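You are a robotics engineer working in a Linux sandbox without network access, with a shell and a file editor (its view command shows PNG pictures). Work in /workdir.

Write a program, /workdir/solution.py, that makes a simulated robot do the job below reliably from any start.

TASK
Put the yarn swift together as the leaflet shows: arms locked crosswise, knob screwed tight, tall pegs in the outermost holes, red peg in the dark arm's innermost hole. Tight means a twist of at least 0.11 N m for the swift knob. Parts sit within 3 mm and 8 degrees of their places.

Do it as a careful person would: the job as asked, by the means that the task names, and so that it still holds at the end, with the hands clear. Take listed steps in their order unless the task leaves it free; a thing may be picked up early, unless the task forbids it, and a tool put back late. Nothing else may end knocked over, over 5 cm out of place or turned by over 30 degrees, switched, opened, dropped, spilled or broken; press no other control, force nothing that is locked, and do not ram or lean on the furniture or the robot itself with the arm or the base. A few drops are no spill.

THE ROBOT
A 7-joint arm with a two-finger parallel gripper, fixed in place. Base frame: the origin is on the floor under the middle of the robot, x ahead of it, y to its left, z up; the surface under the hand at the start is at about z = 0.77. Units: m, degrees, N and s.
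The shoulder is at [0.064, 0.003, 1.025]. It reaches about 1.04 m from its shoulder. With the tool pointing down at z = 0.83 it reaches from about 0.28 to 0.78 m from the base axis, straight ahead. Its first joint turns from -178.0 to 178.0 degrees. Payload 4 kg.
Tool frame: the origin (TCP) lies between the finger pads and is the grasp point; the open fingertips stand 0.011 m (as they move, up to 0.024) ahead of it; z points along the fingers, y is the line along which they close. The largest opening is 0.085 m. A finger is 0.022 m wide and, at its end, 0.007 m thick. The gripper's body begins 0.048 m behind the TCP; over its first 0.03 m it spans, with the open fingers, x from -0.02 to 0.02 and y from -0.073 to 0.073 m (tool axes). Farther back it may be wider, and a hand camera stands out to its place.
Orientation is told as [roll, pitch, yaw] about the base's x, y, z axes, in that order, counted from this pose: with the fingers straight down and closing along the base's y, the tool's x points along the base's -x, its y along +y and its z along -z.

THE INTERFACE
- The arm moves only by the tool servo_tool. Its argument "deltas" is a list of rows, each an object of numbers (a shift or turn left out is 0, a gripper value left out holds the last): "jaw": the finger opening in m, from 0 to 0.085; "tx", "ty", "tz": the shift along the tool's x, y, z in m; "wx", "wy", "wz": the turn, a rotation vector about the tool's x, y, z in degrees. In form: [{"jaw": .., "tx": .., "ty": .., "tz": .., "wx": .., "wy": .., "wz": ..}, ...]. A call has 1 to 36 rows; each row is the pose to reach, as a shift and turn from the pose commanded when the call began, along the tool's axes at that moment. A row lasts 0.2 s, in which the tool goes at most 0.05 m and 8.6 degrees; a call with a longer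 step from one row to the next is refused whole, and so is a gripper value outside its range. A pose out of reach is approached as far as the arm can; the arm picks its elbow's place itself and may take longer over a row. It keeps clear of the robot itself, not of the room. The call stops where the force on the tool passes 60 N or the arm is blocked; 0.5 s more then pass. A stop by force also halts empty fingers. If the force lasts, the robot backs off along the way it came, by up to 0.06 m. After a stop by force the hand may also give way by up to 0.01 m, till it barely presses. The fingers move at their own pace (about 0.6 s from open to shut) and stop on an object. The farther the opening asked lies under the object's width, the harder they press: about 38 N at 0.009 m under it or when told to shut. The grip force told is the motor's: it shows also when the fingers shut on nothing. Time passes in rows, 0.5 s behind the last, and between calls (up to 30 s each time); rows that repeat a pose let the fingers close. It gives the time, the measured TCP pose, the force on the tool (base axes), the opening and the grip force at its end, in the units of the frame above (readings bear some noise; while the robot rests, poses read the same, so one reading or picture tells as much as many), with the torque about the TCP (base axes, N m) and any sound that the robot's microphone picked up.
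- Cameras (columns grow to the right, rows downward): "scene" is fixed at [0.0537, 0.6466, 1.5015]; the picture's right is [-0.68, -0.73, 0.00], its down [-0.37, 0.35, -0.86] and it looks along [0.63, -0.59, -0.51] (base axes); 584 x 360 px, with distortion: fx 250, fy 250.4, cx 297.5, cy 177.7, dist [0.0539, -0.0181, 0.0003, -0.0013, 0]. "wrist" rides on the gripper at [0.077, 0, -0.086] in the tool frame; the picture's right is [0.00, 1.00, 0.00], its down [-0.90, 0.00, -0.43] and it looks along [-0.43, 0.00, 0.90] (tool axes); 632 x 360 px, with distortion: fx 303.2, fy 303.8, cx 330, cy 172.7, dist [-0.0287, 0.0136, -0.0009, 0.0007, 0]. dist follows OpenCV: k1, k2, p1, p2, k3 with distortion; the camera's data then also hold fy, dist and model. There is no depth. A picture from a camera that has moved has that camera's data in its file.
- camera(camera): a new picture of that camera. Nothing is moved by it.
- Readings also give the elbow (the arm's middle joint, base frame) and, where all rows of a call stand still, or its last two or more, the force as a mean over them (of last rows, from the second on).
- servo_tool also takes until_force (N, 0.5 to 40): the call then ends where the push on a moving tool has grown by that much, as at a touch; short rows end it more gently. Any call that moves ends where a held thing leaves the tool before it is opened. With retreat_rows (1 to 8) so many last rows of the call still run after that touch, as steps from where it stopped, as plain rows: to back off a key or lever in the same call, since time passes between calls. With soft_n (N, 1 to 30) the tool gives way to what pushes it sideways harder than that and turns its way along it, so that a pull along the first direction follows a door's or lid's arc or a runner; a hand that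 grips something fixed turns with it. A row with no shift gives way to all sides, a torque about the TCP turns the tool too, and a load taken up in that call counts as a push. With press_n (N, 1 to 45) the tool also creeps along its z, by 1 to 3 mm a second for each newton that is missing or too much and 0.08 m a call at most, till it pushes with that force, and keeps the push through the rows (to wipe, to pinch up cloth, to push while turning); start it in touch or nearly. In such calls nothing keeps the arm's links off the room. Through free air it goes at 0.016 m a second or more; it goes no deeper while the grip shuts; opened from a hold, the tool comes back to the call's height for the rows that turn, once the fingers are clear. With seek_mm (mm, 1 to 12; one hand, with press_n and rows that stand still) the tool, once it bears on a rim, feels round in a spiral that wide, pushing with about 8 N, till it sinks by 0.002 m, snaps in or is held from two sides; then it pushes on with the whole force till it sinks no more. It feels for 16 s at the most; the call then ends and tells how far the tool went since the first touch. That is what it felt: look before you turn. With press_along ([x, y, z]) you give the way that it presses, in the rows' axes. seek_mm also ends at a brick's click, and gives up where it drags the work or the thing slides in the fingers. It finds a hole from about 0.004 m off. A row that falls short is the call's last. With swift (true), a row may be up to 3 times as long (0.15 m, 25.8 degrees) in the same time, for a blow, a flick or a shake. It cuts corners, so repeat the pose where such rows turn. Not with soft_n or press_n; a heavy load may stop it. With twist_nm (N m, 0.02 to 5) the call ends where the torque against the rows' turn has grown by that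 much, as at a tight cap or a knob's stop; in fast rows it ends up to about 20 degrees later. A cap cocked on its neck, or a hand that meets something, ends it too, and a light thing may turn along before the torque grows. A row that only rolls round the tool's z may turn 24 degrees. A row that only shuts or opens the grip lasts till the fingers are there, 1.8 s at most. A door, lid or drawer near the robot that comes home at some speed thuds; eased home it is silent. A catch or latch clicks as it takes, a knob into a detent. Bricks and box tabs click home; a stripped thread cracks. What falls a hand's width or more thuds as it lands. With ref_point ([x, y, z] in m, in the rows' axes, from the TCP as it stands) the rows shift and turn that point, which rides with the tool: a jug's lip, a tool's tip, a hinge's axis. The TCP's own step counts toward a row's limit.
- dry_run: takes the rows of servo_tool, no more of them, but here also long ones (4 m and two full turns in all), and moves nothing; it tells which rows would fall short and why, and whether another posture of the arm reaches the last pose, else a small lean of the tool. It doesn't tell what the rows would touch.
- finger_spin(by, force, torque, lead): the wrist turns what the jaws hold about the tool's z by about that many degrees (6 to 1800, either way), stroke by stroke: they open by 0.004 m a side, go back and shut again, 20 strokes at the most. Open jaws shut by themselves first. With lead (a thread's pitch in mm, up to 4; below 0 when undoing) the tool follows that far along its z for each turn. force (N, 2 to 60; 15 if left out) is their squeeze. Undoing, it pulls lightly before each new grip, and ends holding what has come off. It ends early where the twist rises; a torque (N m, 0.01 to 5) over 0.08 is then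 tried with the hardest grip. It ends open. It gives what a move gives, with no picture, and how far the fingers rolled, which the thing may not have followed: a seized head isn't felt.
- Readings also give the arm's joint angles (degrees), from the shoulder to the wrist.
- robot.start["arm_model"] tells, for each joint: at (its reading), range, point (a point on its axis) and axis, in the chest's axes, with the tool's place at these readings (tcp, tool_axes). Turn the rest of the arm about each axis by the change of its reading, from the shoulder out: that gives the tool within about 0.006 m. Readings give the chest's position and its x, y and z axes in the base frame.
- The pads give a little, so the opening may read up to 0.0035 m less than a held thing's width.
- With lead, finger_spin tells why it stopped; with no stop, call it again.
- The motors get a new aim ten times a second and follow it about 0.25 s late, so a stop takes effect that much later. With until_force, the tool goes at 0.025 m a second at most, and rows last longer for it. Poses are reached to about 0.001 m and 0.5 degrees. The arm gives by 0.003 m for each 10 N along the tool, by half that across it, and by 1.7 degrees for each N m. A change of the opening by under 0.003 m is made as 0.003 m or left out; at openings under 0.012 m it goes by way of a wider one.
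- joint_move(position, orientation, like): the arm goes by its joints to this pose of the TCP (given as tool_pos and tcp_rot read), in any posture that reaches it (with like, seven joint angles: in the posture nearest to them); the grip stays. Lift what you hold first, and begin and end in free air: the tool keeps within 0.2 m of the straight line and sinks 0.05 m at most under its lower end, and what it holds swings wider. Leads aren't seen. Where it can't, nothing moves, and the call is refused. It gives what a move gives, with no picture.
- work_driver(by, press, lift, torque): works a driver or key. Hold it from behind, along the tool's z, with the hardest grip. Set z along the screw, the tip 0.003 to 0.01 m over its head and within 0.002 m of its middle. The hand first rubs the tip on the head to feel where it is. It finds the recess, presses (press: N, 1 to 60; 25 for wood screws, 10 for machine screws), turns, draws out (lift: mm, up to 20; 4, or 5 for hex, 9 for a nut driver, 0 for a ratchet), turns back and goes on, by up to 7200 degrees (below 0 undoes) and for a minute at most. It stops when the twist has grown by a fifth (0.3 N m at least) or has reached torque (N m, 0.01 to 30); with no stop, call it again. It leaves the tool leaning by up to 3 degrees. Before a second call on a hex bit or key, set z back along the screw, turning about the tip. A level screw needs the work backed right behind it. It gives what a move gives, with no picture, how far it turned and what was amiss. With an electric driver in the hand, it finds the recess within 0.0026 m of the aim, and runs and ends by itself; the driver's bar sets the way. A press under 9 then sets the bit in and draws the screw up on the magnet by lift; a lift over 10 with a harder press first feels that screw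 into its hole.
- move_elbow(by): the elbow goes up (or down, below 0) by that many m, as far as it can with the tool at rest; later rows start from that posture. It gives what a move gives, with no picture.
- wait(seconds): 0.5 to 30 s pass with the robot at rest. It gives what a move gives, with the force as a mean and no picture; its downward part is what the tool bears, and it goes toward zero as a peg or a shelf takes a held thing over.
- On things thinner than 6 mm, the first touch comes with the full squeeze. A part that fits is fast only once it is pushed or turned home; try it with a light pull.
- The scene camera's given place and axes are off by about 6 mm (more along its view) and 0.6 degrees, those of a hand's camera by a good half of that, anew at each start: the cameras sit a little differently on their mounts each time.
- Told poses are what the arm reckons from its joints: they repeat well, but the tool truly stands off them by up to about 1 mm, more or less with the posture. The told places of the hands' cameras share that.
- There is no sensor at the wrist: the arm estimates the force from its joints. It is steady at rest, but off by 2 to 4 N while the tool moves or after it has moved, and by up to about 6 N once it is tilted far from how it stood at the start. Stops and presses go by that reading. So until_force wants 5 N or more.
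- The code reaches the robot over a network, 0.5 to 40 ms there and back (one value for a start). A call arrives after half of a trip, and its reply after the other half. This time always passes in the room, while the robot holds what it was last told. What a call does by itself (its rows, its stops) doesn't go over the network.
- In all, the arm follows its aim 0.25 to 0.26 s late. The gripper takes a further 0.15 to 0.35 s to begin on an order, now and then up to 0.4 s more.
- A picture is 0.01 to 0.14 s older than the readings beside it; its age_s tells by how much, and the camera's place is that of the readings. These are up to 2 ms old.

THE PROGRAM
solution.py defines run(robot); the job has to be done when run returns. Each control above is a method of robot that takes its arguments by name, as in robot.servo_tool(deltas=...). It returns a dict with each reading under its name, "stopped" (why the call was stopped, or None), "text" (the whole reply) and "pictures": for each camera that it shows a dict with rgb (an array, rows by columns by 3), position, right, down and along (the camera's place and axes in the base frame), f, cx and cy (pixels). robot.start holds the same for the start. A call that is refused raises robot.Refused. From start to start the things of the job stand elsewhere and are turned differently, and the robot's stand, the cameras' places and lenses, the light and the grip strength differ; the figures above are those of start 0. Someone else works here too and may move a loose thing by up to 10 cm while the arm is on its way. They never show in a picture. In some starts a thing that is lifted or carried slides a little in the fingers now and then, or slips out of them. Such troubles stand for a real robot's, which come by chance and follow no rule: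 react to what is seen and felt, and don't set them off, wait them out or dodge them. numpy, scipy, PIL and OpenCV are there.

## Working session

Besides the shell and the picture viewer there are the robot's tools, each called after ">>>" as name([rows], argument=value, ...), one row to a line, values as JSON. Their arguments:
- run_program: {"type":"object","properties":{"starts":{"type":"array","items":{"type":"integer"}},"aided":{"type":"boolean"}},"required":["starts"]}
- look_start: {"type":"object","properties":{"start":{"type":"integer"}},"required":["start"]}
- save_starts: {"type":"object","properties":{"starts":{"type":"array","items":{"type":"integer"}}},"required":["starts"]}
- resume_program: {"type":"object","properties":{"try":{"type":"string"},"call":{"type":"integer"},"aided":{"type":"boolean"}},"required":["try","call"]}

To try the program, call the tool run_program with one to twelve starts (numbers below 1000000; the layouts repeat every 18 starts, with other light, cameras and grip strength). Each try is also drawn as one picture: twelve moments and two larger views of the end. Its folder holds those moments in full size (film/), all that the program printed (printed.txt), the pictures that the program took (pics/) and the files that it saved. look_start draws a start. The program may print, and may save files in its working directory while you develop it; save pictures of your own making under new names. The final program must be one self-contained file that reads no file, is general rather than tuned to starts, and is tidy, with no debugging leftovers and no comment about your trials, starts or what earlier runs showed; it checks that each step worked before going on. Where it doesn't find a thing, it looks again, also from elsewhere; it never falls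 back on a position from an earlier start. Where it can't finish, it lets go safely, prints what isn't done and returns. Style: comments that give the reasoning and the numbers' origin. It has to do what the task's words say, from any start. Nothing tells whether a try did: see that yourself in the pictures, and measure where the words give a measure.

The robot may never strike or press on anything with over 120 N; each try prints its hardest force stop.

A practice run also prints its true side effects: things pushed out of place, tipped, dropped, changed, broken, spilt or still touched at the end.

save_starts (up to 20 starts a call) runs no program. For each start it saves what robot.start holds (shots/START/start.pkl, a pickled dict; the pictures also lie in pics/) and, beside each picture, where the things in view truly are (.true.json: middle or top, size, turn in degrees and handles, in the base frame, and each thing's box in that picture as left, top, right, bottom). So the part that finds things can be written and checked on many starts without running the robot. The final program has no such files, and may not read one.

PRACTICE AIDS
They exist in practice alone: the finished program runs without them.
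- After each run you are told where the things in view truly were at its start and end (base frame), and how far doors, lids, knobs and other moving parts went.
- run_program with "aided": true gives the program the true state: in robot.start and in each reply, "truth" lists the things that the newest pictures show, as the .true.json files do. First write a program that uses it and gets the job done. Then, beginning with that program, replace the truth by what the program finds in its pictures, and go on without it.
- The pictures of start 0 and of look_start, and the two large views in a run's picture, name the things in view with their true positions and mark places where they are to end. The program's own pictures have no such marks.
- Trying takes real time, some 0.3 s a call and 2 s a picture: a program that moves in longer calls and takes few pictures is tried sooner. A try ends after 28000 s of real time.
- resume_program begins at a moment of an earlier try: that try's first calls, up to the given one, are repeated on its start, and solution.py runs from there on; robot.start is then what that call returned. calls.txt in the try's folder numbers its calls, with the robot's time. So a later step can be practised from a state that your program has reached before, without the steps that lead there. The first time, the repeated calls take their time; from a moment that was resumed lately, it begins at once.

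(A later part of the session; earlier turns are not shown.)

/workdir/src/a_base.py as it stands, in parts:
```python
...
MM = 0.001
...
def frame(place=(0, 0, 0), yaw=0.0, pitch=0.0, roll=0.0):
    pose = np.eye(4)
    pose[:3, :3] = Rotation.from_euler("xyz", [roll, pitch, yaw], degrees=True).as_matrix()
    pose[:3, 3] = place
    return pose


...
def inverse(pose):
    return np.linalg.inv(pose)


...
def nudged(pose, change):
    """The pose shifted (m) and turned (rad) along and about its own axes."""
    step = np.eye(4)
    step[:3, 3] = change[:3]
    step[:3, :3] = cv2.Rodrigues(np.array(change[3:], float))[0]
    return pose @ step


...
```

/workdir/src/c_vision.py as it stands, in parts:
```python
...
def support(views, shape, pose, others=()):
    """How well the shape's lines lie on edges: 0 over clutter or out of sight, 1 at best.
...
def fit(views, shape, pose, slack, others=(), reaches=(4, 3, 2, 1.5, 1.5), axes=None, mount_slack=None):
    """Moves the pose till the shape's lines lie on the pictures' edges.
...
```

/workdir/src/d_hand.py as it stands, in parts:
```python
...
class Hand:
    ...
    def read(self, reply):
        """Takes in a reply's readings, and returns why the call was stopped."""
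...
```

```bash
cd /workdir && cat src/d_hand.py src/e_bench.py
```

```text
# ---------------------------------------------------------------- the arm and its hand

SHOULDER = np.array([0.064, 0.003, 1.025])


class Setback(Exception):
    """A step did not work out. It may be tried again after a fresh look."""


def outward(place):
    """The yaw that has the camera on the side away from the robot and the last joint in mid-range."""
    return bearing(place) + 180


def angles(pose):
    """A tool pose's place, yaw, pitch and roll. The yaw is counted so that the last joint never winds up."""
    roll, pitch, yaw = Rotation.from_matrix(pose[:3, :3] * [-1, 1, -1]).as_euler("xyz", degrees=True)
    middle = outward(pose[:3, 3])
    return np.r_[pose[:3, 3], middle + wrap(yaw - middle), pitch, roll]


def route(corners, step):
    """Tool poses from the first corner through the others, no more than step and 7.5 degrees apart."""
    poses = []
    for start, goal in zip(corners, corners[1:]):
        here, run = angles(start), angles(goal) - angles(start)
        if abs(wrap(run[3])) < 20:
            run[3] = wrap(run[3])
        count = int(max(np.linalg.norm(run[:3]) / step, np.linalg.norm(run[3:]) / 7.5)) + 1
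        poses += [tool_frame(q[:3], *q[3:]) for q in np.linspace(here, here + run, count + 1)[1:]]
    return poses


def within_reach(pose):
    """The pose, tilted outward and shifted level as far as the arm needs to reach it.

    By the arm's model, upper arm and forearm are 0.421 and 0.314 m long, and the wrist lies 0.31 m
    behind the TCP and bends by 117 degrees at most. Some 0.015 m and 7 degrees of that are spared,
    and the wrist is kept 0.22 m off the first joint's axis.
    """
    for _ in range(2):
        wrist = pose[:3, 3] - 0.31 * pose[:3, 2] - SHOULDER
        way, up = unit(bearing(wrist)), wrist[2]
        out = np.clip(way @ wrist[:2], 0.22, np.sqrt(0.72 ** 2 - up ** 2))
        span = np.hypot(out, up)
        slope = np.arctan2(up, out) - np.arccos((span ** 2 + 0.314 ** 2 - 0.421 ** 2) / (2 * span * 0.314))
        bend = np.arccos(pose[:3, 2] @ [*np.cos(slope) * way, np.sin(slope)])
        pose = frame([*out * way - wrist[:2], 0]) @ pose
        pose[:3, :3] = cv2.Rodrigues(max(bend - np.radians(110), 0) * np.array([way[1], -way[0], 0]))[0] @ pose[:3, :3]
    return pose


def hand_points(jaw):
    """Points on the outside of the fingers, the wrist and the camera, in the tool's axes."""
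    fingers = [(x, side * y, z)
               for z in np.arange(fingertip(jaw), -0.09, -0.01) for side in (-1, 1)
               for x in np.array([-1, 1]) * np.interp(z, [-0.048, -0.02], [0.02, 0.011])
               for y in np.linspace(jaw / 2, finger_back(jaw, z), 3)]
    wrist = [ring(0, 0.045, z)[0] for z in np.arange(-0.07, -0.31, -0.03)]
    camera = list(itertools.product((0.05, 0.065, 0.08, 0.095), (-0.02, 0, 0.02), (-0.07, -0.1)))
    return np.vstack([fingers, *wrist, camera])


class Hand:
    """Moves the tool to poses in the base frame, and knows what it holds."""

    def __init__(self, robot):
        self.robot = robot
        self.held = self.grip = None      # the part in the fingers, and its pose in the tool
        self.read(robot.start)
        self.mount = inverse(self.pose) @ told_eye(robot.start["pictures"]["wrist"])

    def read(self, reply):
        """Takes in a reply's readings, and returns why the call was stopped."""
        roll, pitch, yaw = reply["tcp_rot"]
        self.aim = self.pose = tool_frame(reply["tool_pos"], yaw, pitch, roll)
        self.jaw, self.joints = reply["gripper_width"], reply["joint angles"]
        if self.held and self.jaw < self.held.width - 5 * MM:
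            lost, self.held = self.held, None
            raise Setback(f"the {lost.name} slipped out of the fingers")
        return reply.get("stopped")

    def go(self, *goals, step=0.035, jaw=None, rest=1, **stops):
        """Moves through the goals, and tells whether it got there without being stopped."""
        poses = route([self.aim, *goals], step) if goals else [self.aim]
        poses += poses[-1:] * rest
        for first in range(0, len(poses), 20):      # 20 rows turn by less than a half turn
            batch, rows = poses[first:first + 20], []
            for pose in batch:
                move = inverse(self.aim) @ pose
                numbers = np.r_[move[:3, 3], Rotation.from_matrix(move[:3, :3]).as_rotvec(degrees=True)]
                rows.append(dict(zip(("tx", "ty", "tz", "wx", "wy", "wz"), numbers.tolist())))
            if jaw is not None:
                rows[0]["jaw"] = float(jaw)
            reply = self.robot.servo_tool(deltas=rows, **stops)
            if self.read(reply) or "out of reach" in reply["text"]:
                return False
            # Rows count from the commanded pose, which isn't told. It is reckoned along, and drawn a
            # third of the way to the measured pose, so that neither drift nor joint friction takes over.
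            error = inverse(batch[-1]) @ self.pose
            self.aim = nudged(batch[-1], np.r_[error[:3, 3], Rotation.from_matrix(error[:3, :3]).as_rotvec()] / 3)
        return True

    def move(self, *goals, **options):
        """A move that should meet nothing."""
        if not self.go(*goals, **options):
            raise Setback("the arm was stopped on its way")

    def unwind(self):
        """Brings the arm into the posture with the elbow up and the wrist's joints in mid-range."""
        place = [0.45, np.clip(self.pose[1, 3], -0.15, 0.15), 1.12]
        self.go(frame(place - self.pose[:3, 3]) @ self.pose, jaw=0.085)
        self.read(self.robot.joint_move(position=[0.45, 0, 1.12], orientation=[0, 0, 180], like=[0, 15, 0, 85, 0, 80, 0]))

    def relax(self):
        """Turns the last joint back from its end, and lifts an elbow that has sunk sideways, which costs reach."""
        if abs(self.joints[6]) > 150:
            place, (yaw, pitch, roll) = np.split(angles(self.aim), 2)
            self.move(*(tool_frame(place, yaw - turn, pitch, roll) for turn in np.linspace(0, self.joints[6], 27)))
        if abs(self.joints[2]) > 25:
            self.read(self.robot.move_elbow(by=0.3))

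    def look(self, at_load=True):
        view = View(self.robot.camera(camera="wrist")["pictures"]["wrist"], self.pose, self.mount, self.jaw)
        if self.held and at_load:
            self.measure_grip(view.from_hand())
            view.load = [(self.held.shape, self.grip)]
        return view

    def measure_grip(self, view):
        """Finds the held part between the pads, where it can slide along them and turn about their normal.

        One picture tells distance poorly, so the part is taken to have slid out only if that fits clearly better.
        """
        shape, pads, found = self.held.shape, frame([0, 0, 0.012]), []
        for out, turn in itertools.product((0, 4, 8, 13), (0, -4, 4, -10, 10)):        # mm, degrees
            start = nudged(pads, [0, 0, out * MM, 0, np.radians(turn), 0]) @ inverse(pads) @ self.grip
            grip = fit([view], shape, start, [1, 0.5, bool(out), 0.3, 2, 0.5], reaches=(6, 4, 2, 1.5), axes=pads)
            found.append((support([view], shape, grip) - 0.1 * bool(out) - 0.06 * bool(turn), grip))
        score, grip = max(found, key=lambda f: f[0])
        if score > SEEN:
            self.grip = grip


# ---------------------------------------------------------------- the things on the table

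BOARD, REST = 0.026, 0.020                # heights of the peg board and of the arms' rest
HUB, SPINDLE_TIP, ARMS_TOP = 0.050, 0.1055, 0.080


@dataclasses.dataclass(eq=False)
class Part:
    """A piece of the swift. Heights are those of its underside over the table, in m."""

    name: str
    shape: object
    looks_right: object                   # a test of its red, green and blue
    laid_out: float                       # its height where it waits
    width: float = 0.0                    # what the gripper reads when it holds it
    pinch: float = 0.0                    # where the fingertips end, over its underside
    pitch: float = 0.0                    # the tool's pitch for holding it
    seated: float = 0.0                   # its height in the finished swift
    entry: float = SPINDLE_TIP            # its height as it meets the spindle or its hole
    let_go: float = 0.0                   # how far over its seat it is released
    pose: object = None                   # where it was last seen, while it is loose
    seat: object = None                   # its pose in the swift's axes, once it is in place

    @property
    def is_arm(self):
        return isinstance(self.shape, Bar)

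    @property
    def is_peg(self):
        return self.shape in (TALL_PEG, RED_PEG)


def parts_in_order():
    """The parts in the leaflet's order. The colour limits lie midway between the parts that could be mixed up.

    Pegs are released 3.5 mm high, because one that is pressed onto the springy arm sets the others
    rattling; the knob stands 7 mm high on the top of its thread. A tall peg is held with the
    camera tipped low, from where its pin shows.
    """
    arm = dict(laid_out=REST, width=0.032, pinch=0.001, seated=0.062)
    pin = dict(laid_out=BOARD - 0.017, width=0.016, seated=ARMS_TOP - 0.017, entry=ARMS_TOP, let_go=0.0035)
    return [
        Part("brass disc", DISC, lambda r, g, b: b < 0.72 * g, BOARD, 0.051, 0.002, seated=HUB),
        Part("light arm", LIGHT_ARM, lambda r, g, b: r + g + b > 1.5, **arm),
        Part("dark arm", DARK_ARM, lambda r, g, b: r + g + b < 2.7, **arm),
        Part("white collar", COLLAR, lambda r, g, b: b > 0.72 * g, BOARD, 0.051, 0.002, seated=ARMS_TOP),
        Part("knob", KNOB, lambda r, g, b: g > 1.3 * r, BOARD, 0.036, 0.0065, seated=0.0915, let_go=0.007),
        *[Part("tall peg", TALL_PEG, lambda r, g, b: 0.5 * r < g < 1.3 * r, pinch=0.07, pitch=-18, **pin) for _ in range(4)],
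        Part("red peg", RED_PEG, lambda r, g, b: g < 0.5 * r, pinch=0.031, **pin)]


def vantage(spot, height):
    """A tool pose from which the camera looks down at the spot.

    The camera looks straight down at a pitch of 25 degrees, 0.04 m beyond and 0.11 m over the TCP.
    The hand stays within 0.6 m of the robot, short of what stands at the back of the table.
    """
    out, way = np.linalg.norm(spot), unit(bearing(spot))
    stand = np.clip(out - 0.04, 0.33, 0.6)
    pitch = 22 + np.degrees(np.arctan2(out - 0.04 - stand, height + 0.11 - TABLE))
    return within_reach(tool_frame([*stand * way, height], outward(spot), np.clip(pitch, 0, 45)))


class Bench:
    """Knows where the things are, keeps that up to date, and steers the hand clear of them."""

    def __init__(self, hand):
        self.hand = hand
        self.parts = parts_in_order()
        # The foot with all that sits on it. Its x runs along the light arm.
        self.swift = Part("foot", FOOT, lambda r, g, b: True, 0.0)
        self.backdrop = np.zeros((0, 3))

    def loose(self):
        return [part for part in self.parts if part.seat is None and part is not self.hand.held]

    def set_seat(self, part, seat):
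        part.seat, part.pose = seat, None
        self.swift.shape = Stack([(FOOT, np.eye(4))] + [(p.shape, p.seat) for p in self.parts if p.seat is not None])

    def bodies(self, but=()):
        """(shape, pose) of each thing whose place is known."""
        known = [(p.shape, p.pose) for p in self.loose() if p.pose is not None and p not in but]
        if self.swift.pose is not None and self.swift not in but:
            known += [(FOOT, self.swift.pose)]
            known += [(p.shape, self.swift.pose @ p.seat) for p in self.parts if p.seat is not None and p not in but]
        return known

    def mark_backdrop(self):
        """The leaflet leans back behind the foot, about an arm's length from the spindle: keep out of there."""
        side, up = (a.ravel() for a in np.meshgrid(np.arange(-0.3, 0.3, 0.01), np.arange(0, 0.28, 0.008)))
        self.backdrop = self.swift.pose[:3, 3] + np.c_[0.21 + 0.7 * up, side, up]

    # -- moving among the things

    def crowding(self, points, but=(), scale=0.007):
        """A function that tells how near points that ride with the tool come to things, summed over tool poses."""
        things = [carry(pose, filling(shape)) for shape, pose in self.bodies(but)]
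        tree = cKDTree(np.vstack([self.backdrop, *things]))

        def measure(poses):
            gaps, _ = tree.query(np.vstack([carry(pose, points) for pose in poses]), distance_upper_bound=7 * scale)
            return np.sum(np.exp(-gaps / scale))
        return measure

    def travel(self, goal, jaw=None):
        """Goes up, across and down to the goal: as low as is clear, drawing back first where that helps."""
        hand = self.hand
        points = hand_points(max(hand.jaw, jaw or 0))
        if hand.held:
            points = np.vstack([points, carry(hand.grip, filling(hand.held.shape)[::3])])
        crowding, least, best = self.crowding(points), np.inf, None
        start, lowest = hand.aim, max(hand.aim[2, 3], goal[2, 3])
        for back, climb in itertools.product((0, 0.06, 0.12), np.arange(0, max(1.13 - lowest, 0.01), 0.02)):
            detour = 10 * climb + 3 * back
            if detour < least:
                up, over = (raised(pose, lowest + climb - pose[2, 3]) for pose in (start, goal))
                drawn = frame([min(goal[0, 3] - start[0, 3], 0) - back, 0, 0]) @ up if back else up
                way = [within_reach(pose) for pose in route([start, up, drawn, over, goal], 0.03)]
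                if (cost := detour + crowding(way)) < least:
                    least, best = cost, way
        hand.move(*best, jaw=jaw)

    def look_from(self, pose):
        self.travel(pose, jaw=None if self.hand.held else 0.085)
        return self.hand.look()

    # -- finding the things

    def settle(self, part, views, pose, shift=3):
        """Fits the part near the pose, at that height, and returns how well it matches there, and the pose."""
        others = self.bodies(but=[part])
        lean = 0.5 if part.is_peg else 0.0        # pegs have some play in their holes
        pose = fit(views, part.shape, pose, [shift, shift, 0, lean, lean, 2], others, reaches=(6, 4, 2, 1.5))
        score = support(views, part.shape, pose, others)
        if score < SEEN or not part.looks_right(*colour(views, part.shape, pose, others)):
            score = 0
        return score, pose

    def follow(self, part, views, shift=3):
        """Brings the part's pose up to date; it must still be about where it was."""
        score, pose = self.settle(part, views, part.pose, shift)
        if not score:
            raise Setback(f"the {part.name} is no longer where it was")
        part.pose = pose

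    def candidates(self, part, views, middle, span):
        """(score, pose) for each place near middle where the part may be, the best first."""
        yaws = np.arange(-90, 90, 1.5) if part.shape.radius > 0.2 else [0]
        levels = [part.laid_out] if part.is_peg else {part.laid_out, 0.0}
        found = []
        for level in levels:
            stances = [frame([0, 0, TABLE + level], yaw) for yaw in yaws]
            found += [self.settle(part, views, pose) for pose in guesses(views, part.shape, stances, middle, span, 12)]
        taken = [pose for _, pose in self.bodies(but=[part])]
        return sorted((f for f in found if f[0] and all(apart(f[1], pose) > 0.025 for pose in taken)), key=lambda f: -f[0])

    def find(self, things):
        """Finds the things anew: from high above first, then each likely place from close by."""
        before = self.swift.pose
        for part in things:
            part.pose = None
        # Three pictures cover the table within reach; the later rounds look from other places.
        for out, bearings in ((0.62, (-30, 0, 32)), (0.42, (55, 18, -18, -55)), (0.72, (-45, -15, 15, 45))):
            self.hand.relax()
            wide = [self.look_from(vantage(out * unit(b), 1.12)) for b in bearings]
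            close = []
            for part in sorted(things, key=lambda p: p.shape is TALL_PEG):
                for lead in self.leads(part, wide):
                    self.confirm(part, lead[:2, 3], close)
                    if part.pose is not None:
                        break
            if all(part.pose is not None for part in things):
                break
        if self.swift.pose is not None and before is not None and (before[:3, 0] @ self.swift.pose[:3, 0]) < 0:
            self.swift.pose = self.swift.pose @ frame(yaw=180)      # the cross looks alike after a half turn
        missing = [part.name for part in things if part.pose is None]
        if missing:
            raise Setback(f"the {missing[0]} is nowhere to be seen")

    def leads(self, part, wide):
        """Poses near which a missing part is worth a close look.

        A tall peg is faint from afar, but it is likely to stand near the pegs that are found.
        """
        if part.pose is None:
            if part.shape is TALL_PEG:
                yield from [p.pose for p in self.loose() if p.is_peg and p.pose is not None]
            yield from [pose for _, pose in self.candidates(part, wide, np.array([0.55, 0.0]), 0.6)[:3]]

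    def confirm(self, part, spot, close):
        """Seeks the part in two close pictures of the spot, which also tell its height. close keeps such pairs."""
        views = next((views for middle, views in close if np.linalg.norm(middle - spot) < 0.09), None)
        if views is None:
            views = [self.look_from(vantage(spot + side * unit(outward(spot) + 90), 1.0)) for side in (0.05, -0.05)]
            close.append((spot, views))
        found = self.candidates(part, views, spot, 0.14)
        if found and found[0][0] > SURE:
            part.pose = found[0][1]

    def calibrate(self):
        """Finds the camera's true place on the hand from five pictures of the foot from different sides."""
        spot, foot = self.swift.pose[:2, 3], self.swift.pose
        views = []
        for height, turn, pitch in ((0.23, 0, 0), (0.16, 0, 18), (0.155, -110, 0), (0.155, 0, 0), (0.155, 110, 0)):
            self.hand.move(tool_frame([*spot, TABLE + height], outward(spot) + turn, pitch))
            views.append(self.hand.look())
        # The slacks are the errors given for the told camera, with some to spare.
        foot = fit(views, FOOT, foot, [5, 5, 0, 0, 0, 0], reaches=(10, 8, 6, 4, 3, 2, 1.5, 1.5),
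                   mount_slack=[4, 4, 6, 0.4, 0.4, 0.4])
        if min(support([view], FOOT, foot) for view in views) < SURE:
            raise Setback("the foot is no longer where it was")
        self.hand.mount, self.swift.pose = views[0].mount, foot
```

```bash
cd /workdir && cat src/f_job.py dev/hooks.py dev/build.sh dev/lib.py
```

```text
# ---------------------------------------------------------------- the job

PLAY = 0.018                              # how much wider than a part the fingers open
TIGHT = 0.2                               # N m: well over the 0.11 asked, about what the foot holds against
THREAD = 1.25                             # the spindle's pitch, mm


def grasp(part, yaw, pitch):
    """The tool's pose for holding a part that stands or lies level.

    An arm is taken 36 mm from its middle, so that the camera sees its bore and the fingers end up
    beside the other arm. A pitched finger's corner hangs lower, which the last term makes up for.
    """
    bite = min((part.shape.height - part.pinch) / 2, 0.016)
    height = part.pinch + bite + 0.011 * abs(np.sin(np.radians(pitch)))
    spot = part.pose[:3, 3] + [*0.036 * part.is_arm * unit(yaw), height]
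    return nudged(tool_frame(spot, yaw, pitch), [0, 0, bite - fingertip(part.width), 0, 0, 0])


def clear_of(part):
    """How far the hand rises till its fingertips are well over the part."""
    return max(part.shape.height - part.pinch + 0.02, 0.055)


class Job:
    def __init__(self, robot):
        self.robot = robot
        self.hand = Hand(robot)
        self.bench = Bench(self.hand)
        self.swift = self.bench.swift
        self.disc, self.light_arm, self.dark_arm, self.collar, self.knob, *self.pegs = self.bench.parts
        self.calibrated = self.tight = False

    def work(self):
        """Does whatever is still to do, from the way things stand."""
        if not self.calibrated:
            self.hand.unwind()
            self.bench.find([self.swift])
            self.bench.calibrate()
            self.bench.mark_backdrop()
            self.calibrated = True
        if not self.hand.held:
            self.bench.find([self.swift, *self.bench.loose()])
        for part in self.bench.parts:
            while part.seat is None:
                if not self.hand.held:
                    # Of like parts, the one nearest to the swift stands at the free end of their row.
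                    alike = [p for p in self.bench.loose() if p.shape is part.shape]
                    self.pick(min(alike, key=lambda p: apart(p.pose, self.swift.pose)))
                self.put(self.hand.held)
            if part is self.knob and not self.tight:
                self.tighten()
        self.inspect()

    def awkwardness(self, part):
        """A function that rates a tool pose at the part: by things near the hand, reach, and the wrist's turn."""
        crowding = self.bench.crowding(hand_points(part.width + PLAY), but=[part])

        def rate(pose):
            poses = [pose, raised(pose, clear_of(part))]
            turn = abs(angles(pose)[3] - outward(pose[:3, 3]))
            short = max(np.abs(within_reach(p) - p).max() for p in poses)
            return crowding(poses) + short / MM + turn / 500 + max(turn - 155, 0)
        return rate

    # -- picking up

    def pick(self, part):
        hand, bench = self.hand, self.bench
        hand.relax()
        yaws = bearing(part.pose[:3, 0]) + np.arange(0, 360, 180 if part.is_arm else 10)
        rate = self.awkwardness(part)
        # Pitching the fingers away from the robot adds reach, so it is done only where needed.
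        choices = [(grasp(part, yaw, part.pitch + more), more / 6) for yaw in yaws for more in (0, 8, 16)]
        hold = inverse(part.pose) @ min(choices, key=lambda c: rate(c[0]) + c[1])[0]
        bench.travel(raised(part.pose @ hold, clear_of(part)), jaw=part.width + PLAY)
        bench.follow(part, [hand.look()])
        hand.move(raised(part.pose @ hold, clear_of(part)), part.pose @ hold, step=0.02, until_force=10)
        bench.follow(part, [hand.look()])
        if apart(hand.pose, part.pose @ hold) > 1.5 * MM:
            hand.move(part.pose @ hold)
        hand.go(jaw=0, rest=2)
        if abs(hand.jaw - part.width) > 4 * MM:
            raise Setback(f"the fingers did not close on the {part.name}")
        hand.held, hand.grip = part, inverse(hand.pose) @ part.pose
        hand.move(raised(hand.aim, 0.04), step=0.015)

    # -- putting in place

    def seats(self, part):
        """The poses, in the swift's axes, that would do for the part."""
        if part.is_arm:
            return [frame(part.seated * UP, yaw + 90 * (part is self.dark_arm)) for yaw in (0, 180)]
        spots = [np.zeros(2)]
        if part.shape is RED_PEG:
            spots = [Bar.HOLES[3] * unit(yaw) for yaw in (90, 270)]
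        elif part.shape is TALL_PEG:
            # The far holes come first, so that no peg is carried over another.
            taken = [p.seat[:2, 3] for p in self.pegs if p.seat is not None]
            free = [spot for spot in (Bar.HOLES[-1] * unit(yaw) for yaw in range(0, 360, 90))
                    if all(np.linalg.norm(spot - other) > 0.01 for other in taken)]
            spots = [max(free, key=lambda spot: apart(self.swift.pose @ frame([*spot, 0]), part.pose))]
        return [frame([*spot, part.seated], yaw) for spot in spots for yaw in range(0, 360, 10)]

    def lay_out_cross(self):
        """Chooses the cross's bearing: near the diagonal, where it needs least depth, and clear of the waiting parts."""
        cross = np.vstack([carry(frame(0.06 * UP, yaw), filling(LIGHT_ARM)[::9]) for yaw in (0, 90)])
        crowding = self.bench.crowding(cross, but=[self.swift, self.dark_arm], scale=0.02)
        place = self.swift.pose[:3, 3]
        yaw = min(range(20, 71, 2), key=lambda yaw: crowding([frame(place, yaw)]) + ((yaw - 45) / 20) ** 2)
        self.swift.pose = frame(place, yaw)

    def sight(self, part, seat, views):
        """Where the seat is now. The arms have play on the spindle, so a hole is found by its own arm."""
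        if not part.is_peg:
            return self.swift.pose @ seat
        arm = self.light_arm if abs(seat[0, 3]) > abs(seat[1, 3]) else self.dark_arm
        pose = fit(views, arm.shape, self.swift.pose @ arm.seat, [0.3, 0.3, 0, 0, 0, 1], self.bench.bodies(but=[arm]))
        return pose @ inverse(arm.seat) @ seat

    def put(self, part):
        hand, bench = self.hand, self.bench
        if part is self.light_arm:
            self.lay_out_cross()
        rate = self.awkwardness(part)
        seat = min(self.seats(part), key=lambda seat: rate(self.swift.pose @ seat @ inverse(hand.grip)))
        goal, depth = self.swift.pose @ seat, part.entry - part.seated

        def holding(height):
            return raised(goal, height) @ inverse(hand.grip)

        # The part and its seat are measured in one picture, till they are in line within a third
        # of the 2 mm that the chamfers make up for.
        bench.travel(holding(depth + 0.035))
        for _ in range(4):
            view = hand.look()
            bench.follow(self.swift, [view], shift=0 if part.is_peg else 3)     # an arm's end shows only the turn
            goal = self.sight(part, seat, [view])
            if np.linalg.norm((hand.pose @ hand.grip - raised(goal, depth + 0.004))[:3, 3]) < 1.2 * MM:
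                break
            hand.move(holding(depth + 0.004), step=0.015)
        hand.go(holding(depth + 0.003), holding(part.let_go - MM), step=0.004, until_force=7 if part.is_peg else 15)
        height = (hand.pose @ hand.grip - goal)[2, 3]
        if height > part.let_go + 2.5 * MM:
            raise Setback(f"the {part.name} did not go down to its seat")
        # A peg that misses its hole may swing aside in the fingers instead of stopping the hand.
        if part.is_peg and not self.sits(part, raised(seat, height), [hand.look(at_load=False)]):
            raise Setback(f"the {part.name} missed its hole")
        self.release(part)
        if part is self.knob:
            bench.set_seat(part, seat)
            return
        hand.move(raised(hand.aim, clear_of(part)), step=0.02)
        part.pose = None
        if not self.sits(part, seat, [hand.look()]):
            raise Setback(f"the {part.name} is not in its place")
        bench.set_seat(part, seat)

    def release(self, part):
        self.hand.held = None
        self.hand.go(jaw=part.width + PLAY, rest=2)

    def sits(self, part, seat, views):
        """Whether the pictures show the part in that seat. Seen aslant, one that stands too high seems shifted."""
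        goal, others = self.sight(part, seat, views), self.bench.bodies(but=[part])
        pose = fit(views, part.shape, goal, [1, 1, 0, 1, 1, 1], others, reaches=(6, 4, 2, 1.5))
        return support(views, part.shape, pose, others) > SEEN and tilt(pose) < 5 and apart(pose, goal) < 2 * MM

    # -- the knob

    def tighten(self):
        """Screws the knob down with the tool on the spindle's axis; it takes about six turns."""
        hand, knob = self.hand, self.knob
        knob.pose = raised(self.swift.pose @ knob.seat, knob.let_go)
        hand.move(grasp(knob, outward(knob.pose[:3, 3]), 0), step=0.01)
        for _ in range(5):
            stopped = hand.read(self.robot.finger_spin(by=1200, force=15, torque=TIGHT, lead=THREAD))
            if stopped:
                break
        hand.move(raised(hand.aim, clear_of(knob)), step=0.02)
        hand.relax()
        view = hand.look()
        self.bench.follow(self.swift, [view])
        if not (stopped and "torque asked" in stopped and self.sits(knob, knob.seat, [view])):
            raise Setback("the knob is not tight")
        self.tight = True

    # -- the end

    def inspect(self):
        spot = self.swift.pose[:2, 3]
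        views = [self.bench.look_from(vantage(spot * share, 1.1)) for share in (1.15, 0.8)]
        self.bench.follow(self.swift, views)
        for part in self.pegs:
            if not self.sits(part, part.seat, views):
                self.bench.set_seat(part, None)
                raise Setback(f"a {part.name} has left its hole")

    def back_off(self):
        hand = self.hand
        if not hand.held:
            hand.go(jaw=min(hand.jaw + PLAY, 0.085), rest=2)
        hand.go(within_reach(raised(hand.aim, max(0.99 - hand.aim[2, 3], 0))), step=0.015)


def run(robot):
    job = Job(robot)
    for _ in range(3):
        try:
            job.work()
            print("The swift is put together.")
            return
        except Setback as setback:
            print(f"Setback: {setback}.")
            job.back_off()


# ======== dev hooks ========
import pickle as _pk, time as _tm, traceback as _tb
np.set_printoptions(precision=2,suppress=True,linewidth=250)
_log=open('log.txt','w'); _S={'truth':[],'t':0,'n':0,'calls':0}
def _L(*a): print(f"[{_S['t']:6.1f} c{_S['calls']} p{_S['n']-1}]",*a,file=_log,flush=True)
_N={'foot':'swift foot','brass disc':'brass bearing disc','light arm':'light swift arm','dark arm':'dark swift arm','white collar':'white collar','knob':'swift knob','tall peg':'tall swift peg','red peg':'short red peg'}
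def _err(part,pose):
    c=carry(pose,[0,0,(0.1055 if part.name=='foot' else part.shape.height)/2]); T=[t for t in _S['truth'] if t['name']==_N[part.name]]
    if not T: return 'no truth'
    t=min(T,key=lambda t:np.linalg.norm(c-t['centre'])); s=f"err {np.round((c-t['centre'])*1000,1)} tilt {tilt(pose):.1f}/{t['tilt']}"
    if part.is_arm: s+=f" yaw {wrap(bearing(pose[:3,0])-t['yaw'],180):.1f}"
    return s
class _Proxy:
    def __init__(s,r): s._r=r; s.start=r.start; s.Refused=r.Refused; s.last=r.start; s.rec=[]
    def __getattr__(s,k):
        def f(**kw):
            r=getattr(s._r,k)(**kw); _S['calls']+=1; _S['t']=r.get('time',_S['t'])
            if k=='camera':
                tr=r.get('truth',[]); tr=tr['things'] if isinstance(tr,dict) else tr; _S['truth']=[t for t in tr if 'size' in t]
                _pk.dump({**{a:b for a,b in s.last.items() if a!='pictures'},**r},open(f"{_S['n']:03d}_p.pkl",'wb')); _S['n']+=1
            else:
                s.last=r
                if r.get('stopped') or 'heard' in r['text'] or 'out of reach' in r['text'] or k!='servo_tool':
                    std=('time','tool_pos','tcp_rot','force','moment','gripper_w','grip_force','joint','elbow','chest','truth','mean f','stopped:')
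                    _L('CALL',k,r.get('stopped'),r.get('tool_pos'),r.get('force'),r.get('gripper_width'),[l[:150] for l in r['text'].split('\n') if not l.startswith(std)])
            return r
        return f
def _wrap(cls,name,after=None,before=None):
    g=getattr(cls,name)
    def f(self,*a,**k):
        if before: before(self,*a,**k)
        r=g(self,*a,**k)
        if after: after(self,r,*a,**k)
        return r
    setattr(cls,name,f)
_sup=support; _last=[0,0]
def support(*a,**k):
    _last[0]=_sup(*a,**k); return _last[0]
_fit=fit
def fit(*a,**k):
    _last[1]=_fit(*a,**k); return _last[1]
def _mg(h,r,v):
    _L('  grip',h.held.name,f'{_sup([v],h.held.shape,h.grip):.2f}',_err(h.held,h.pose@h.grip),'w',h.jaw,'in tool',np.round(h.grip[:3,3]*1000,1))
_wrap(Hand,'measure_grip',_mg)
_fo=Bench.follow
def _follow(b,part,v,**k):
    old=part.pose
    try: _fo(b,part,v,**k)
    finally: _L('  follow',part.name,f'{_last[0]:.2f}',_err(part,part.pose),'moved',f'{apart(old,part.pose)*1000:.1f} {wrap(bearing(part.pose[:3,0])-bearing(old[:3,0])):.1f}')
Bench.follow=_follow
_wrap(Bench,'candidates',lambda b,r,part,v,m,span:_L('  cand',part.name,len(v),span,' | '.join(f"{s:.2f} {np.round(p[:3,3],3).tolist()} v{colour(v,part.shape,p,b.bodies([part])).sum():.1f}" for s,p in r[:3]),_err(part,r[0][1]) if r else ''))
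def _cal(b,r): _L('calibrated',_err(b.swift,b.swift.pose),np.round((b.hand.mount-inverse(tool_frame(b.hand.robot.start['tool_pos'],*b.hand.robot.start['tcp_rot'][::-1]))@told_eye(b.hand.robot.start['pictures']['wrist']))[:3,3]*1000,1)); np.save('mount.npy',np.array([inverse(tool_frame(b.hand.robot.start['tool_pos'],*b.hand.robot.start['tcp_rot'][::-1]))@told_eye(b.hand.robot.start['pictures']['wrist']),b.hand.mount]))
_wrap(Bench,'calibrate',_cal)
_wrap(Bench,'travel',lambda b,r,goal,jaw=None:_L('  at',np.round(angles(goal),3).tolist()))
_wrap(Job,'pick',before=lambda j,p:_L('PICK',p.name,np.round(p.pose[:3,3],3).tolist()))
_wrap(Job,'put',before=lambda j,p:_L('PUT',p.name))
_wrap(Job,'lay_out_cross',lambda j,r:_L('cross',bearing(j.swift.pose[:3,0])))
_wrap(Job,'sits',lambda j,r,part,seat,v:_L('  sits',part.name,r,f'{_last[0]:.2f}',_err(part,_last[1]),'off nominal',np.round((_last[1]-j.swift.pose@seat)[:3,3]*1000,1)))
_si=Setback.__init__
def _sinit(s,*a): _L('SETBACK',*a); _si(s,*a)
Setback.__init__=_sinit
_run=run
def run(robot):
    t=_tm.process_time(); p=_Proxy(robot)
    try: _run(p)
    except Exception: _L(_tb.format_exc()); raise
    finally: _L('END cpu',_tm.process_time()-t)
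#!/bin/bash
cd /workdir; cat src/[a-z]_*.py > solution.py
[ "$1" = dev ] && cat dev/hooks.py >> solution.py
[ -n "$2" ] && cat $2 >> solution.py
python -m py_compile solution.py && wc -l solution.py
import glob,pickle,os,time
for _f in sorted(glob.glob('/workdir/src/[a-z]_*.py')): exec(compile(open(_f).read(),_f,'exec'))
RUNS=sorted(glob.glob('/workdir/runs/01[12]_start*'),key=lambda d:int(d.split('start')[1]))
def sno(d): return int(d.split('start')[1].split('/')[0])
def told_mount(d):
    s=pickle.load(open(f'/workdir/shots/{sno(d)}/start.pkl','rb'))
    r,p,y=s['tcp_rot']; return inverse(tool_frame(s['tool_pos'],y,p,r))@told_eye(s['pictures']['wrist'])
_tm={}
def load(f,cal=True):
    d=os.path.dirname(f); r=pickle.load(open(f,'rb'))
    if d not in _tm: _tm[d]=told_mount(d)
    m=_tm[d]; c=f'/workdir/dev/cal/{sno(d)}.npy'
    v=View(r['pictures']['wrist'],told_eye(r['pictures']['wrist'])@inverse(m),np.load(c) if cal and os.path.exists(c) else m,r.get('gripper_width',0.085))
    tr=r.get('truth',[]); tr=tr['things'] if isinstance(tr,dict) else tr
    v.truth=[t for t in tr if 'size' in t]; v.r=r; v.name=f.replace('/workdir/runs/','')[:-4]; return v
def pic(d,tag,cal=True):
    g=sorted(glob.glob(f'{d}/[0-9][0-9][0-9]_{tag}.pkl')); return load(g[-1],cal) if g else None
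def true(v,name,near=None):
    c=[t for t in v.truth if t['name']==name]
    if not c: return None
    near=v.tool[:3,3] if near is None else near
    return min(c,key=lambda t:np.linalg.norm(np.subtract(t['centre'][:len(near)],near)))
def overlay(v,items,sc=3,crop=None,pad=25,gain=1):
    im=cv2.resize(np.clip(v.rgb[:,:,::-1]*gain,0,255).astype(np.uint8),None,fx=sc,fy=sc,interpolation=cv2.INTER_CUBIC); al=[]
    for it in items:
        _,uv,_,_=v.outline(it[0],it[1],it[2] if len(it)>2 else ()); al.append(uv)
        for x,y in np.round((uv+.5)*sc-.5).astype(int): im[y:y+1+(sc<3),x:x+1+(sc<3)]=(0,255,0)
    if crop:
        al=np.vstack(al); c=(al.min(0)+al.max(0))/2 if len(al) else v.middle
        im=cv2.getRectSubPix(im,(int(crop[0]*sc),int(crop[1]*sc)),tuple(map(float,np.round(c*sc))))
    cv2.putText(im,v.name[4:],(3,12),0,0.4,(0,255,255),1); return im
def sheet(ims,c,o='/workdir/dev/v.png'):
    H=max(i.shape[0] for i in ims);W=max(i.shape[1] for i in ims)
    ims=[np.pad(i,((0,H-i.shape[0]),(0,W-i.shape[1]),(0,0))) for i in ims]
    while len(ims)%c: ims.append(np.zeros_like(ims[0]))
    cv2.imwrite(o,np.vstack([np.hstack(ims[i:i+c]) for i in range(0,len(ims),c)]))
np.set_printoptions(precision=2,suppress=True,linewidth=200)
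def P(run,n):
    d=glob.glob(f'/workdir/runs/{run}')[0]; r=pickle.load(open(f'{d}/{n:03d}_p.pkl','rb')); m=np.load(d+'/mount.npy')
    v=View(r['pictures']['wrist'],tool_frame(r['tool_pos'],*r['tcp_rot'][::-1]),m[1],r['gripper_width']); tr=r.get('truth',[]); tr=tr['things'] if isinstance(tr,dict) else tr
    v.truth=[t for t in tr if 'size' in t]; v.r=r; v.name=f'{os.path.basename(d)}/{n}'; return v
```

```bash
cd /workdir && cat dev/c16.py; echo ------; cat dev/c18.py; ls dev runs
```

```text
from lib import *
# wrist bend model vs. readings, and slides in old data
E=[]
for f in glob.glob('/workdir/runs/018_start*/*_p.pkl')[::3]:
    r=pickle.load(open(f,'rb')); pose=tool_frame(r['tool_pos'],*r['tcp_rot'][::-1])
    wrist = pose[:3, 3] - 0.31 * pose[:3, 2] - SHOULDER; way,up=unit(bearing(wrist)),wrist[2]; out=way@wrist[:2]; span=np.hypot(out,up)
    slope = np.arctan2(up, out) - np.arccos((span ** 2 + 0.314 ** 2 - 0.421 ** 2) / (2 * span * 0.314)); bend = np.degrees(np.arccos(pose[:3, 2] @ [*np.cos(slope) * way, np.sin(slope)]))
    E.append((bend,r['joint angles'][5],r['joint angles'][2]))
E=np.array(E); print(E[np.argsort(-E[:,1])[:6]].T, np.abs(E[:,0]-E[:,1]).max())
p=tool_frame([0.5828, -0.1766, 1.04],165,-18); print(angles(within_reach(p)))
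h=Hand.__new__(Hand); PP={p.name:p for p in parts_in_order()}
for d in RUNS:
  out=[]
  for tag,nm,tn in (('light','light arm','light swift arm'),('dark','dark arm','dark swift arm')):
    v=pic(d,tag+'_grip'); w=pic(d,tag+'_over')
    if w is None: continue
    t=true(v,tn); part=PP[nm]; a=fit([v],part.shape,frame([*t['centre'][:2],.79],t['yaw']),[3,3,0,0,0,2],reaches=(6,4,2,1.5))
    h.held,h.grip=part,inverse(v.tool)@a; t0=time.time(); h.measure_grip(w.from_hand()); t=true(w,tn); q=w.tool@h.grip
    out.append(f"{tag} tilt {tilt(q):.1f}/{t['tilt']} err {(carry(q,[0,0,.009])-t['centre'])*1000} s {support([w.from_hand()],part.shape,h.grip):.2f} {time.time()-t0:.1f}s")
  print(sno(d),*out)
------
from lib import *
ims=[]
for tag in ('survey1','disc_near','light_near','peg0_over'):
    v=pic(RUNS[8],tag); im=np.clip(v.rgb[:,:,::-1]*1.4,0,255).astype(np.uint8).copy(); cs,_=cv2.findContours(v.unblocked,cv2.RETR_LIST,1); cv2.drawContours(im,cs,-1,(0,255,0)); ims.append(im)
sheet(ims,2)
PP={p.name:p for p in parts_in_order()}; pads=frame([0,0,.012])
for tags,nm,tn in ((['disc'],'brass disc','brass bearing disc'),(['collar'],'white collar','white collar'),(['knob'],'knob','swift knob'),(['light'],'light arm','light swift arm'),(['dark'],'dark arm','dark swift arm'),(['peg0','peg1','peg2','peg3'],'tall peg','tall swift peg'),(['red'],'red peg','short red peg')):
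    part=PP[nm]; D=[]
    for d in RUNS:
        for tag in tags:
            v=pic(d,tag+'_down')
            if v is None or pic(d,tag+'_hover') is None: continue
            t=true(v,tn); a=fit([v],part.shape,frame([*t['centre'][:2],TABLE+part.laid_out],t['yaw']),[3,3,0,.5*part.is_peg,.5*part.is_peg,2],reaches=(6,4,2,1.5)); g0=inverse(v.tool)@a
            for k in ('_over','_hover'):
                w=pic(d,tag+k); H=w.from_hand(); t=true(w,tn)
                if t['tilt']>1: continue
                gs=[fit([H],part.shape,g0,[1,.5,z,.3,2,.5],reaches=(6,4,2,1.5),axes=pads) for z in (0,1.5)]
                D.append(np.r_[(gs[0]-g0)[:3,3]*1000,(gs[1]-gs[0])[[0,2],3]*1000,tilt(w.tool@gs[0]),tilt(w.tool@gs[1]),[support([H],part.shape,g) for g in gs]])
    D=np.array(D); print(nm,len(D),'mean',D.mean(0),'\n     std',D.std(0),'\n     max',np.abs(D).max(0)[:7],D.min(0)[7:])
dev:
base.py
base2.py
build.sh
bundle.py
c1.py
c10.py
c11.py
c12.py
c13.py
c14.py
c15.py
c16.py
c17.py
c18.py
c2.py
c3.py
c4.py
c5.py
c6.py
c7.py
c8.py
c9.py
cal
cal0.npy
cal1.npy
collect.py
expA.py
hooks.py
lib.py
ls.py
m_scene0.png
m_scene1.png
m_wrist0.png
m_wrist1.png
mont.py
show.py
t1.py
t2.py
t3.py
tr.py
v.png
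v2.png
vis0.py

runs:
002_start1
003_start0
004_start0
005_start0
006_start0
007_start0
008_start0
009_start0
010_start1
010_start2
010_start3
011_start0
011_start1
011_start4
011_start5
011_start6
011_start7
011_start8
011_start9
012_start10
012_start11
012_start12
012_start13
012_start14
012_start15
012_start16
012_start17
013_start16
014_start16
015_start16
016_start0
016_start1
017_start0
017_start1
018_start0
018_start1
```

```bash
cd /workdir && python - <<'E'
import re
p='src/d_hand.py'; s=open(p).read()
old=s[s.index('        One picture tells distance poorly'):s.index('        score, grip = max(found')]
new='''        One picture tells a small part's distance poorly, so it is taken to have slid out only if that fits clearly better.
        """
        shape, pads, found = self.held.shape, frame([0, 0, 0.012]), []
        for out, turn in itertools.product((0, 4, 8, 13), (0, -4, 4, -10, 10)):        # mm, degrees
            start = nudged(pads, [0, 0, out * MM, 0, np.radians(turn), 0]) @ inverse(pads) @ self.grip
            slack = [1, 0.5, 1.5 if out or self.held.is_arm else 0, 0.3, 2, 0.5]
            grip = fit([view], shape, start, slack, reaches=(6, 4, 2, 1.5), axes=pads)
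            found.append((support([view], shape, grip) - 0.1 * bool(out) - 0.06 * bool(turn), grip))
'''
s=s.replace(old,new); open(p,'w').write(s)
E
cd dev && python c16.py 2>&1 | tail -20; cd .. && dev/build.sh dev
```

```text
[[107.94 101.19  63.41  92.02  93.15  85.35]
 [108.7  101.7   95.6   95.    93.4   85.6 ]
 [  0.5    0.7   44.2   20.     5.5    5.5 ]] 34.853110634327365
[  0.58  -0.18   1.04 164.88  -9.86   0.5 ]
0 light tilt 0.1/0 err [ 0.28  0.06 -0.34] s 0.82 0.2s dark tilt 0.3/0 err [ 0.25  0.74 -0.16] s 0.78 0.2s
1 light tilt 0.3/0 err [ 0.53 -1.62 -0.26] s 0.82 0.2s dark tilt 0.4/0 err [ 0.55 -1.27 -0.45] s 0.78 0.2s
4
5 light tilt 0.4/0 err [-0.18 -1.1  -0.53] s 0.81 0.2s dark tilt 4.8/6 err [-0.59 -0.55  0.92] s 0.85 0.2s
6 light tilt 0.1/0 err [-0.32 -1.38  0.54] s 0.72 0.2s dark tilt 0.4/0 err [-1.4  -0.62  0.07] s 0.77 0.2s
7 light tilt 0.2/0 err [ 0.7   0.83 -0.06] s 0.74 0.2s dark tilt 0.2/0 err [ 0.24  0.25 -0.37] s 0.81 0.2s
8 light tilt 0.5/0 err [0.27 1.11 0.23] s 0.69 0.2s dark tilt 0.8/0 err [-1.31  0.59 -0.24] s 0.76 0.2s
9 light tilt 0.3/0 err [ 0.27 -1.77 -0.49] s 0.73 0.2s dark tilt 0.6/0 err [-0.09 -0.37 -0.54] s 0.75 0.2s
10 light tilt 0.5/0 err [-0.6   0.75 -0.54] s 0.72 0.2s dark tilt 0.7/1 err [-0.31  1.21 -0.34] s 0.79 0.2s
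11 light tilt 0.4/0 err [-0.21 -1.45  0.27] s 0.71 0.2s dark tilt 5.4/6 err [-0.43 -0.72 -0.71] s 0.77 0.2s
12 light tilt 0.2/0 err [-0.85 -0.47 -0.42] s 0.79 0.2s dark tilt 0.6/0 err [-1.26 -0.6   0.4 ] s 0.76 0.2s
13 light tilt 0.2/0 err [-0.56 -0.54  0.3 ] s 0.77 0.2s dark tilt 0.5/0 err [-0.48  0.15 -0.56] s 0.79 0.2s
14 light tilt 2.4/2 err [0.11 0.92 0.1 ] s 0.74 0.2s dark tilt 0.5/0 err [-0.23  0.73 -0.83] s 0.81 0.2s
15 light tilt 0.5/0 err [-0.62 -1.9  -0.6 ] s 0.72 0.2s dark tilt 0.5/0 err [-1.27 -0.9  -0.96] s 0.74 0.2s
16 light tilt 3.2/3 err [-0.37 -0.32  0.12] s 0.73 0.2s dark tilt 4.0/4 err [-0.86 -0.09 -0.1 ] s 0.82 0.2s
17
1130 solution.py
```

>>> run_program(starts=[0,1,2,3], aided=true)

```text
start 0: the program ran to its end; ended at 627 s after 246 calls; force stops 0; side effects: none; picture: runs/019_start0/film.png
truly, at the start (base frame, m): swift foot middle [0.438, -0.022, 0.823], turned -76.0 degrees; brass bearing disc middle [0.521, 0.398, 0.802], turned -85.0 degrees; light swift arm middle [0.672, -0.38, 0.799], turned -1.0 degrees; dark swift arm middle [0.674, -0.314, 0.799], turned -1.0 degrees; white collar middle [0.528, 0.31, 0.801], turned -85.0 degrees; tall swift peg middle [0.376, 0.417, 0.842], turned -85.0 degrees; tall swift peg middle [0.38, 0.368, 0.842], turned -85.0 degrees; tall swift peg middle [0.384, 0.318, 0.842], turned -85.0 degrees; tall swift peg middle [0.388, 0.268, 0.842], turned -85.0 degrees; short red peg middle [0.445, 0.408, 0.812], turned -85.0 degrees; swift knob middle [0.452, 0.328, 0.811], turned -85.0 degrees; yarn swift leaflet middle [0.839, -0.001, 0.903], turned -99.0 degrees; peg board middle [0.47, 0.35, 0.783], turned -85.0 degrees
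truly, at the end (base frame, m): swift foot middle [0.423, -0.095, 0.823], turned -77.0 degrees; light swift arm middle [0.423, -0.095, 0.841], turned 46.0 degrees; dark swift arm middle [0.423, -0.095, 0.841], turned -44.0 degrees; white collar middle [0.423, -0.095, 0.855], turned -110.0 degrees; tall swift peg middle [0.273, 0.051, 0.895], turned -129.0 degrees; tall swift peg middle [0.568, 0.056, 0.895], turned -2.0 degrees; tall swift peg middle [0.277, -0.247, 0.895], turned -52.0 degrees; tall swift peg middle [0.574, -0.241, 0.895], turned 7.0 degrees; short red peg middle [0.359, -0.033, 0.865], turned -163.0 degrees; swift knob middle [0.423, -0.095, 0.877], turned -97.0 degrees
Setback: the foot is no longer where it was.
The swift is put together.

start 1: the program ran to its end; ended at 552 s after 208 calls; force stops 0; side effects: none; picture: runs/019_start1/film.png
truly, at the start (base frame, m): swift foot middle [0.59, 0.051, 0.823], turned -88.0 degrees; brass bearing disc middle [0.635, 0.379, 0.802], turned -90.0 degrees; light swift arm middle [0.662, -0.372, 0.799], turned -18.0 degrees; dark swift arm middle [0.682, -0.309, 0.799], turned -18.0 degrees; white collar middle [0.635, 0.291, 0.801], turned -90.0 degrees; tall swift peg middle [0.492, 0.41, 0.842], turned -90.0 degrees; tall swift peg middle [0.492, 0.36, 0.842], turned -90.0 degrees; tall swift peg middle [0.492, 0.31, 0.842], turned -90.0 degrees; tall swift peg middle [0.492, 0.26, 0.842], turned -90.0 degrees; short red peg middle [0.56, 0.395, 0.812], turned -90.0 degrees; swift knob middle [0.56, 0.315, 0.811], turned -90.0 degrees; peg board middle [0.58, 0.335, 0.783], turned -90.0 degrees
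truly, at the end (base frame, m): swift foot middle [0.59, 0.052, 0.823], turned -92.0 degrees; brass bearing disc middle [0.591, 0.051, 0.826], turned -30.0 degrees; light swift arm middle [0.591, 0.052, 0.841], turned 48.0 degrees; dark swift arm middle [0.591, 0.052, 0.841], turned -42.0 degrees; white collar middle [0.59, 0.051, 0.855], turned -103.0 degrees; tall swift peg middle [0.435, 0.193, 0.895], turned -75.0 degrees; tall swift peg middle [0.732, 0.207, 0.895], turned -103.0 degrees; tall swift peg middle [0.449, -0.103, 0.895], turned -25.0 degrees; tall swift peg middle [0.746, -0.089, 0.895], turned -123.0 degrees; short red peg middle [0.524, 0.113, 0.865], turned -165.0 degrees; swift knob middle [0.59, 0.052, 0.877], turned -83.0 degrees
The swift is put together.

start 2: the program ran to its end; ended at 776 s after 288 calls; force stops 0; side effects: none; picture: runs/019_start2/film.png
truly, at the start (base frame, m): swift foot middle [0.458, 0.096, 0.823], turned -178.0 degrees; brass bearing disc middle [0.473, 0.381, 0.802], turned -87.0 degrees; light swift arm middle [0.571, -0.384, 0.799], turned -5.0 degrees; dark swift arm middle [0.577, -0.318, 0.799], turned -5.0 degrees; white collar middle [0.477, 0.293, 0.801], turned -87.0 degrees; tall swift peg middle [0.328, 0.405, 0.842], turned -87.0 degrees; tall swift peg middle [0.331, 0.355, 0.842], turned -87.0 degrees; tall swift peg middle [0.333, 0.305, 0.842], turned -87.0 degrees; tall swift peg middle [0.336, 0.255, 0.842], turned -87.0 degrees; short red peg middle [0.397, 0.393, 0.812], turned -87.0 degrees; swift knob middle [0.401, 0.313, 0.811], turned -87.0 degrees; arm rest board middle [0.574, -0.351, 0.78], turned -95.0 degrees
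truly, at the end (base frame, m): swift foot middle [0.458, 0.096, 0.823], turned -178.0 degrees; light swift arm middle [0.458, 0.096, 0.841], turned 59.0 degrees; dark swift arm middle [0.458, 0.096, 0.841], turned -31.0 degrees; white collar middle [0.458, 0.096, 0.855], turned -70.0 degrees; tall swift peg middle [0.278, 0.205, 0.895], turned -97.0 degrees; tall swift peg middle [0.567, 0.276, 0.895], turned -22.0 degrees; tall swift peg middle [0.35, -0.084, 0.895], turned -22.0 degrees; short red peg middle [0.381, 0.143, 0.865], turned -153.0 degrees; swift knob middle [0.458, 0.096, 0.877], turned -87.0 degrees; arm rest board middle [0.574, -0.351, 0.78], turned -95.0 degrees
Setback: a tall peg has left its hole.
Setback: the tall peg is nowhere to be seen.
Setback: the tall peg is nowhere to be seen.

start 3: the program ran to its end; ended at 566 s after 218 calls; force stops 0; side effects: none; picture: runs/019_start3/film.png
truly, at the start (base frame, m): swift foot middle [0.551, -0.002, 0.823], turned 28.0 degrees; brass bearing disc middle [0.579, 0.398, 0.802], turned -85.0 degrees; light swift arm middle [0.643, -0.349, 0.799], turned -9.0 degrees; dark swift arm middle [0.653, -0.284, 0.799], turned -9.0 degrees; white collar middle [0.586, 0.31, 0.801], turned -85.0 degrees; tall swift peg middle [0.434, 0.417, 0.842], turned -85.0 degrees; tall swift peg middle [0.438, 0.368, 0.842], turned -85.0 degrees; tall swift peg middle [0.442, 0.318, 0.842], turned -85.0 degrees; tall swift peg middle [0.446, 0.268, 0.842], turned -85.0 degrees; short red peg middle [0.503, 0.408, 0.812], turned -85.0 degrees; swift knob middle [0.509, 0.328, 0.811], turned -85.0 degrees; peg board middle [0.528, 0.35, 0.783], turned -85.0 degrees
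truly, at the end (base frame, m): swift foot middle [0.551, -0.002, 0.823], turned 26.0 degrees; brass bearing disc middle [0.551, -0.002, 0.826], turned -117.0 degrees; light swift arm middle [0.551, -0.002, 0.841], turned 44.0 degrees; dark swift arm middle [0.551, -0.002, 0.841], turned -46.0 degrees; white collar middle [0.551, -0.002, 0.855], turned -111.0 degrees; tall swift peg middle [0.404, 0.148, 0.895], turned -104.0 degrees; tall swift peg middle [0.701, 0.145, 0.895], turned -83.0 degrees; tall swift peg middle [0.401, -0.149, 0.895], turned -24.0 degrees; tall swift peg middle [0.698, -0.152, 0.895], turned 66.0 degrees; short red peg middle [0.488, 0.062, 0.865], turned -164.0 degrees; swift knob middle [0.551, -0.002, 0.877], turned -99.0 degrees
The swift is put together.
```

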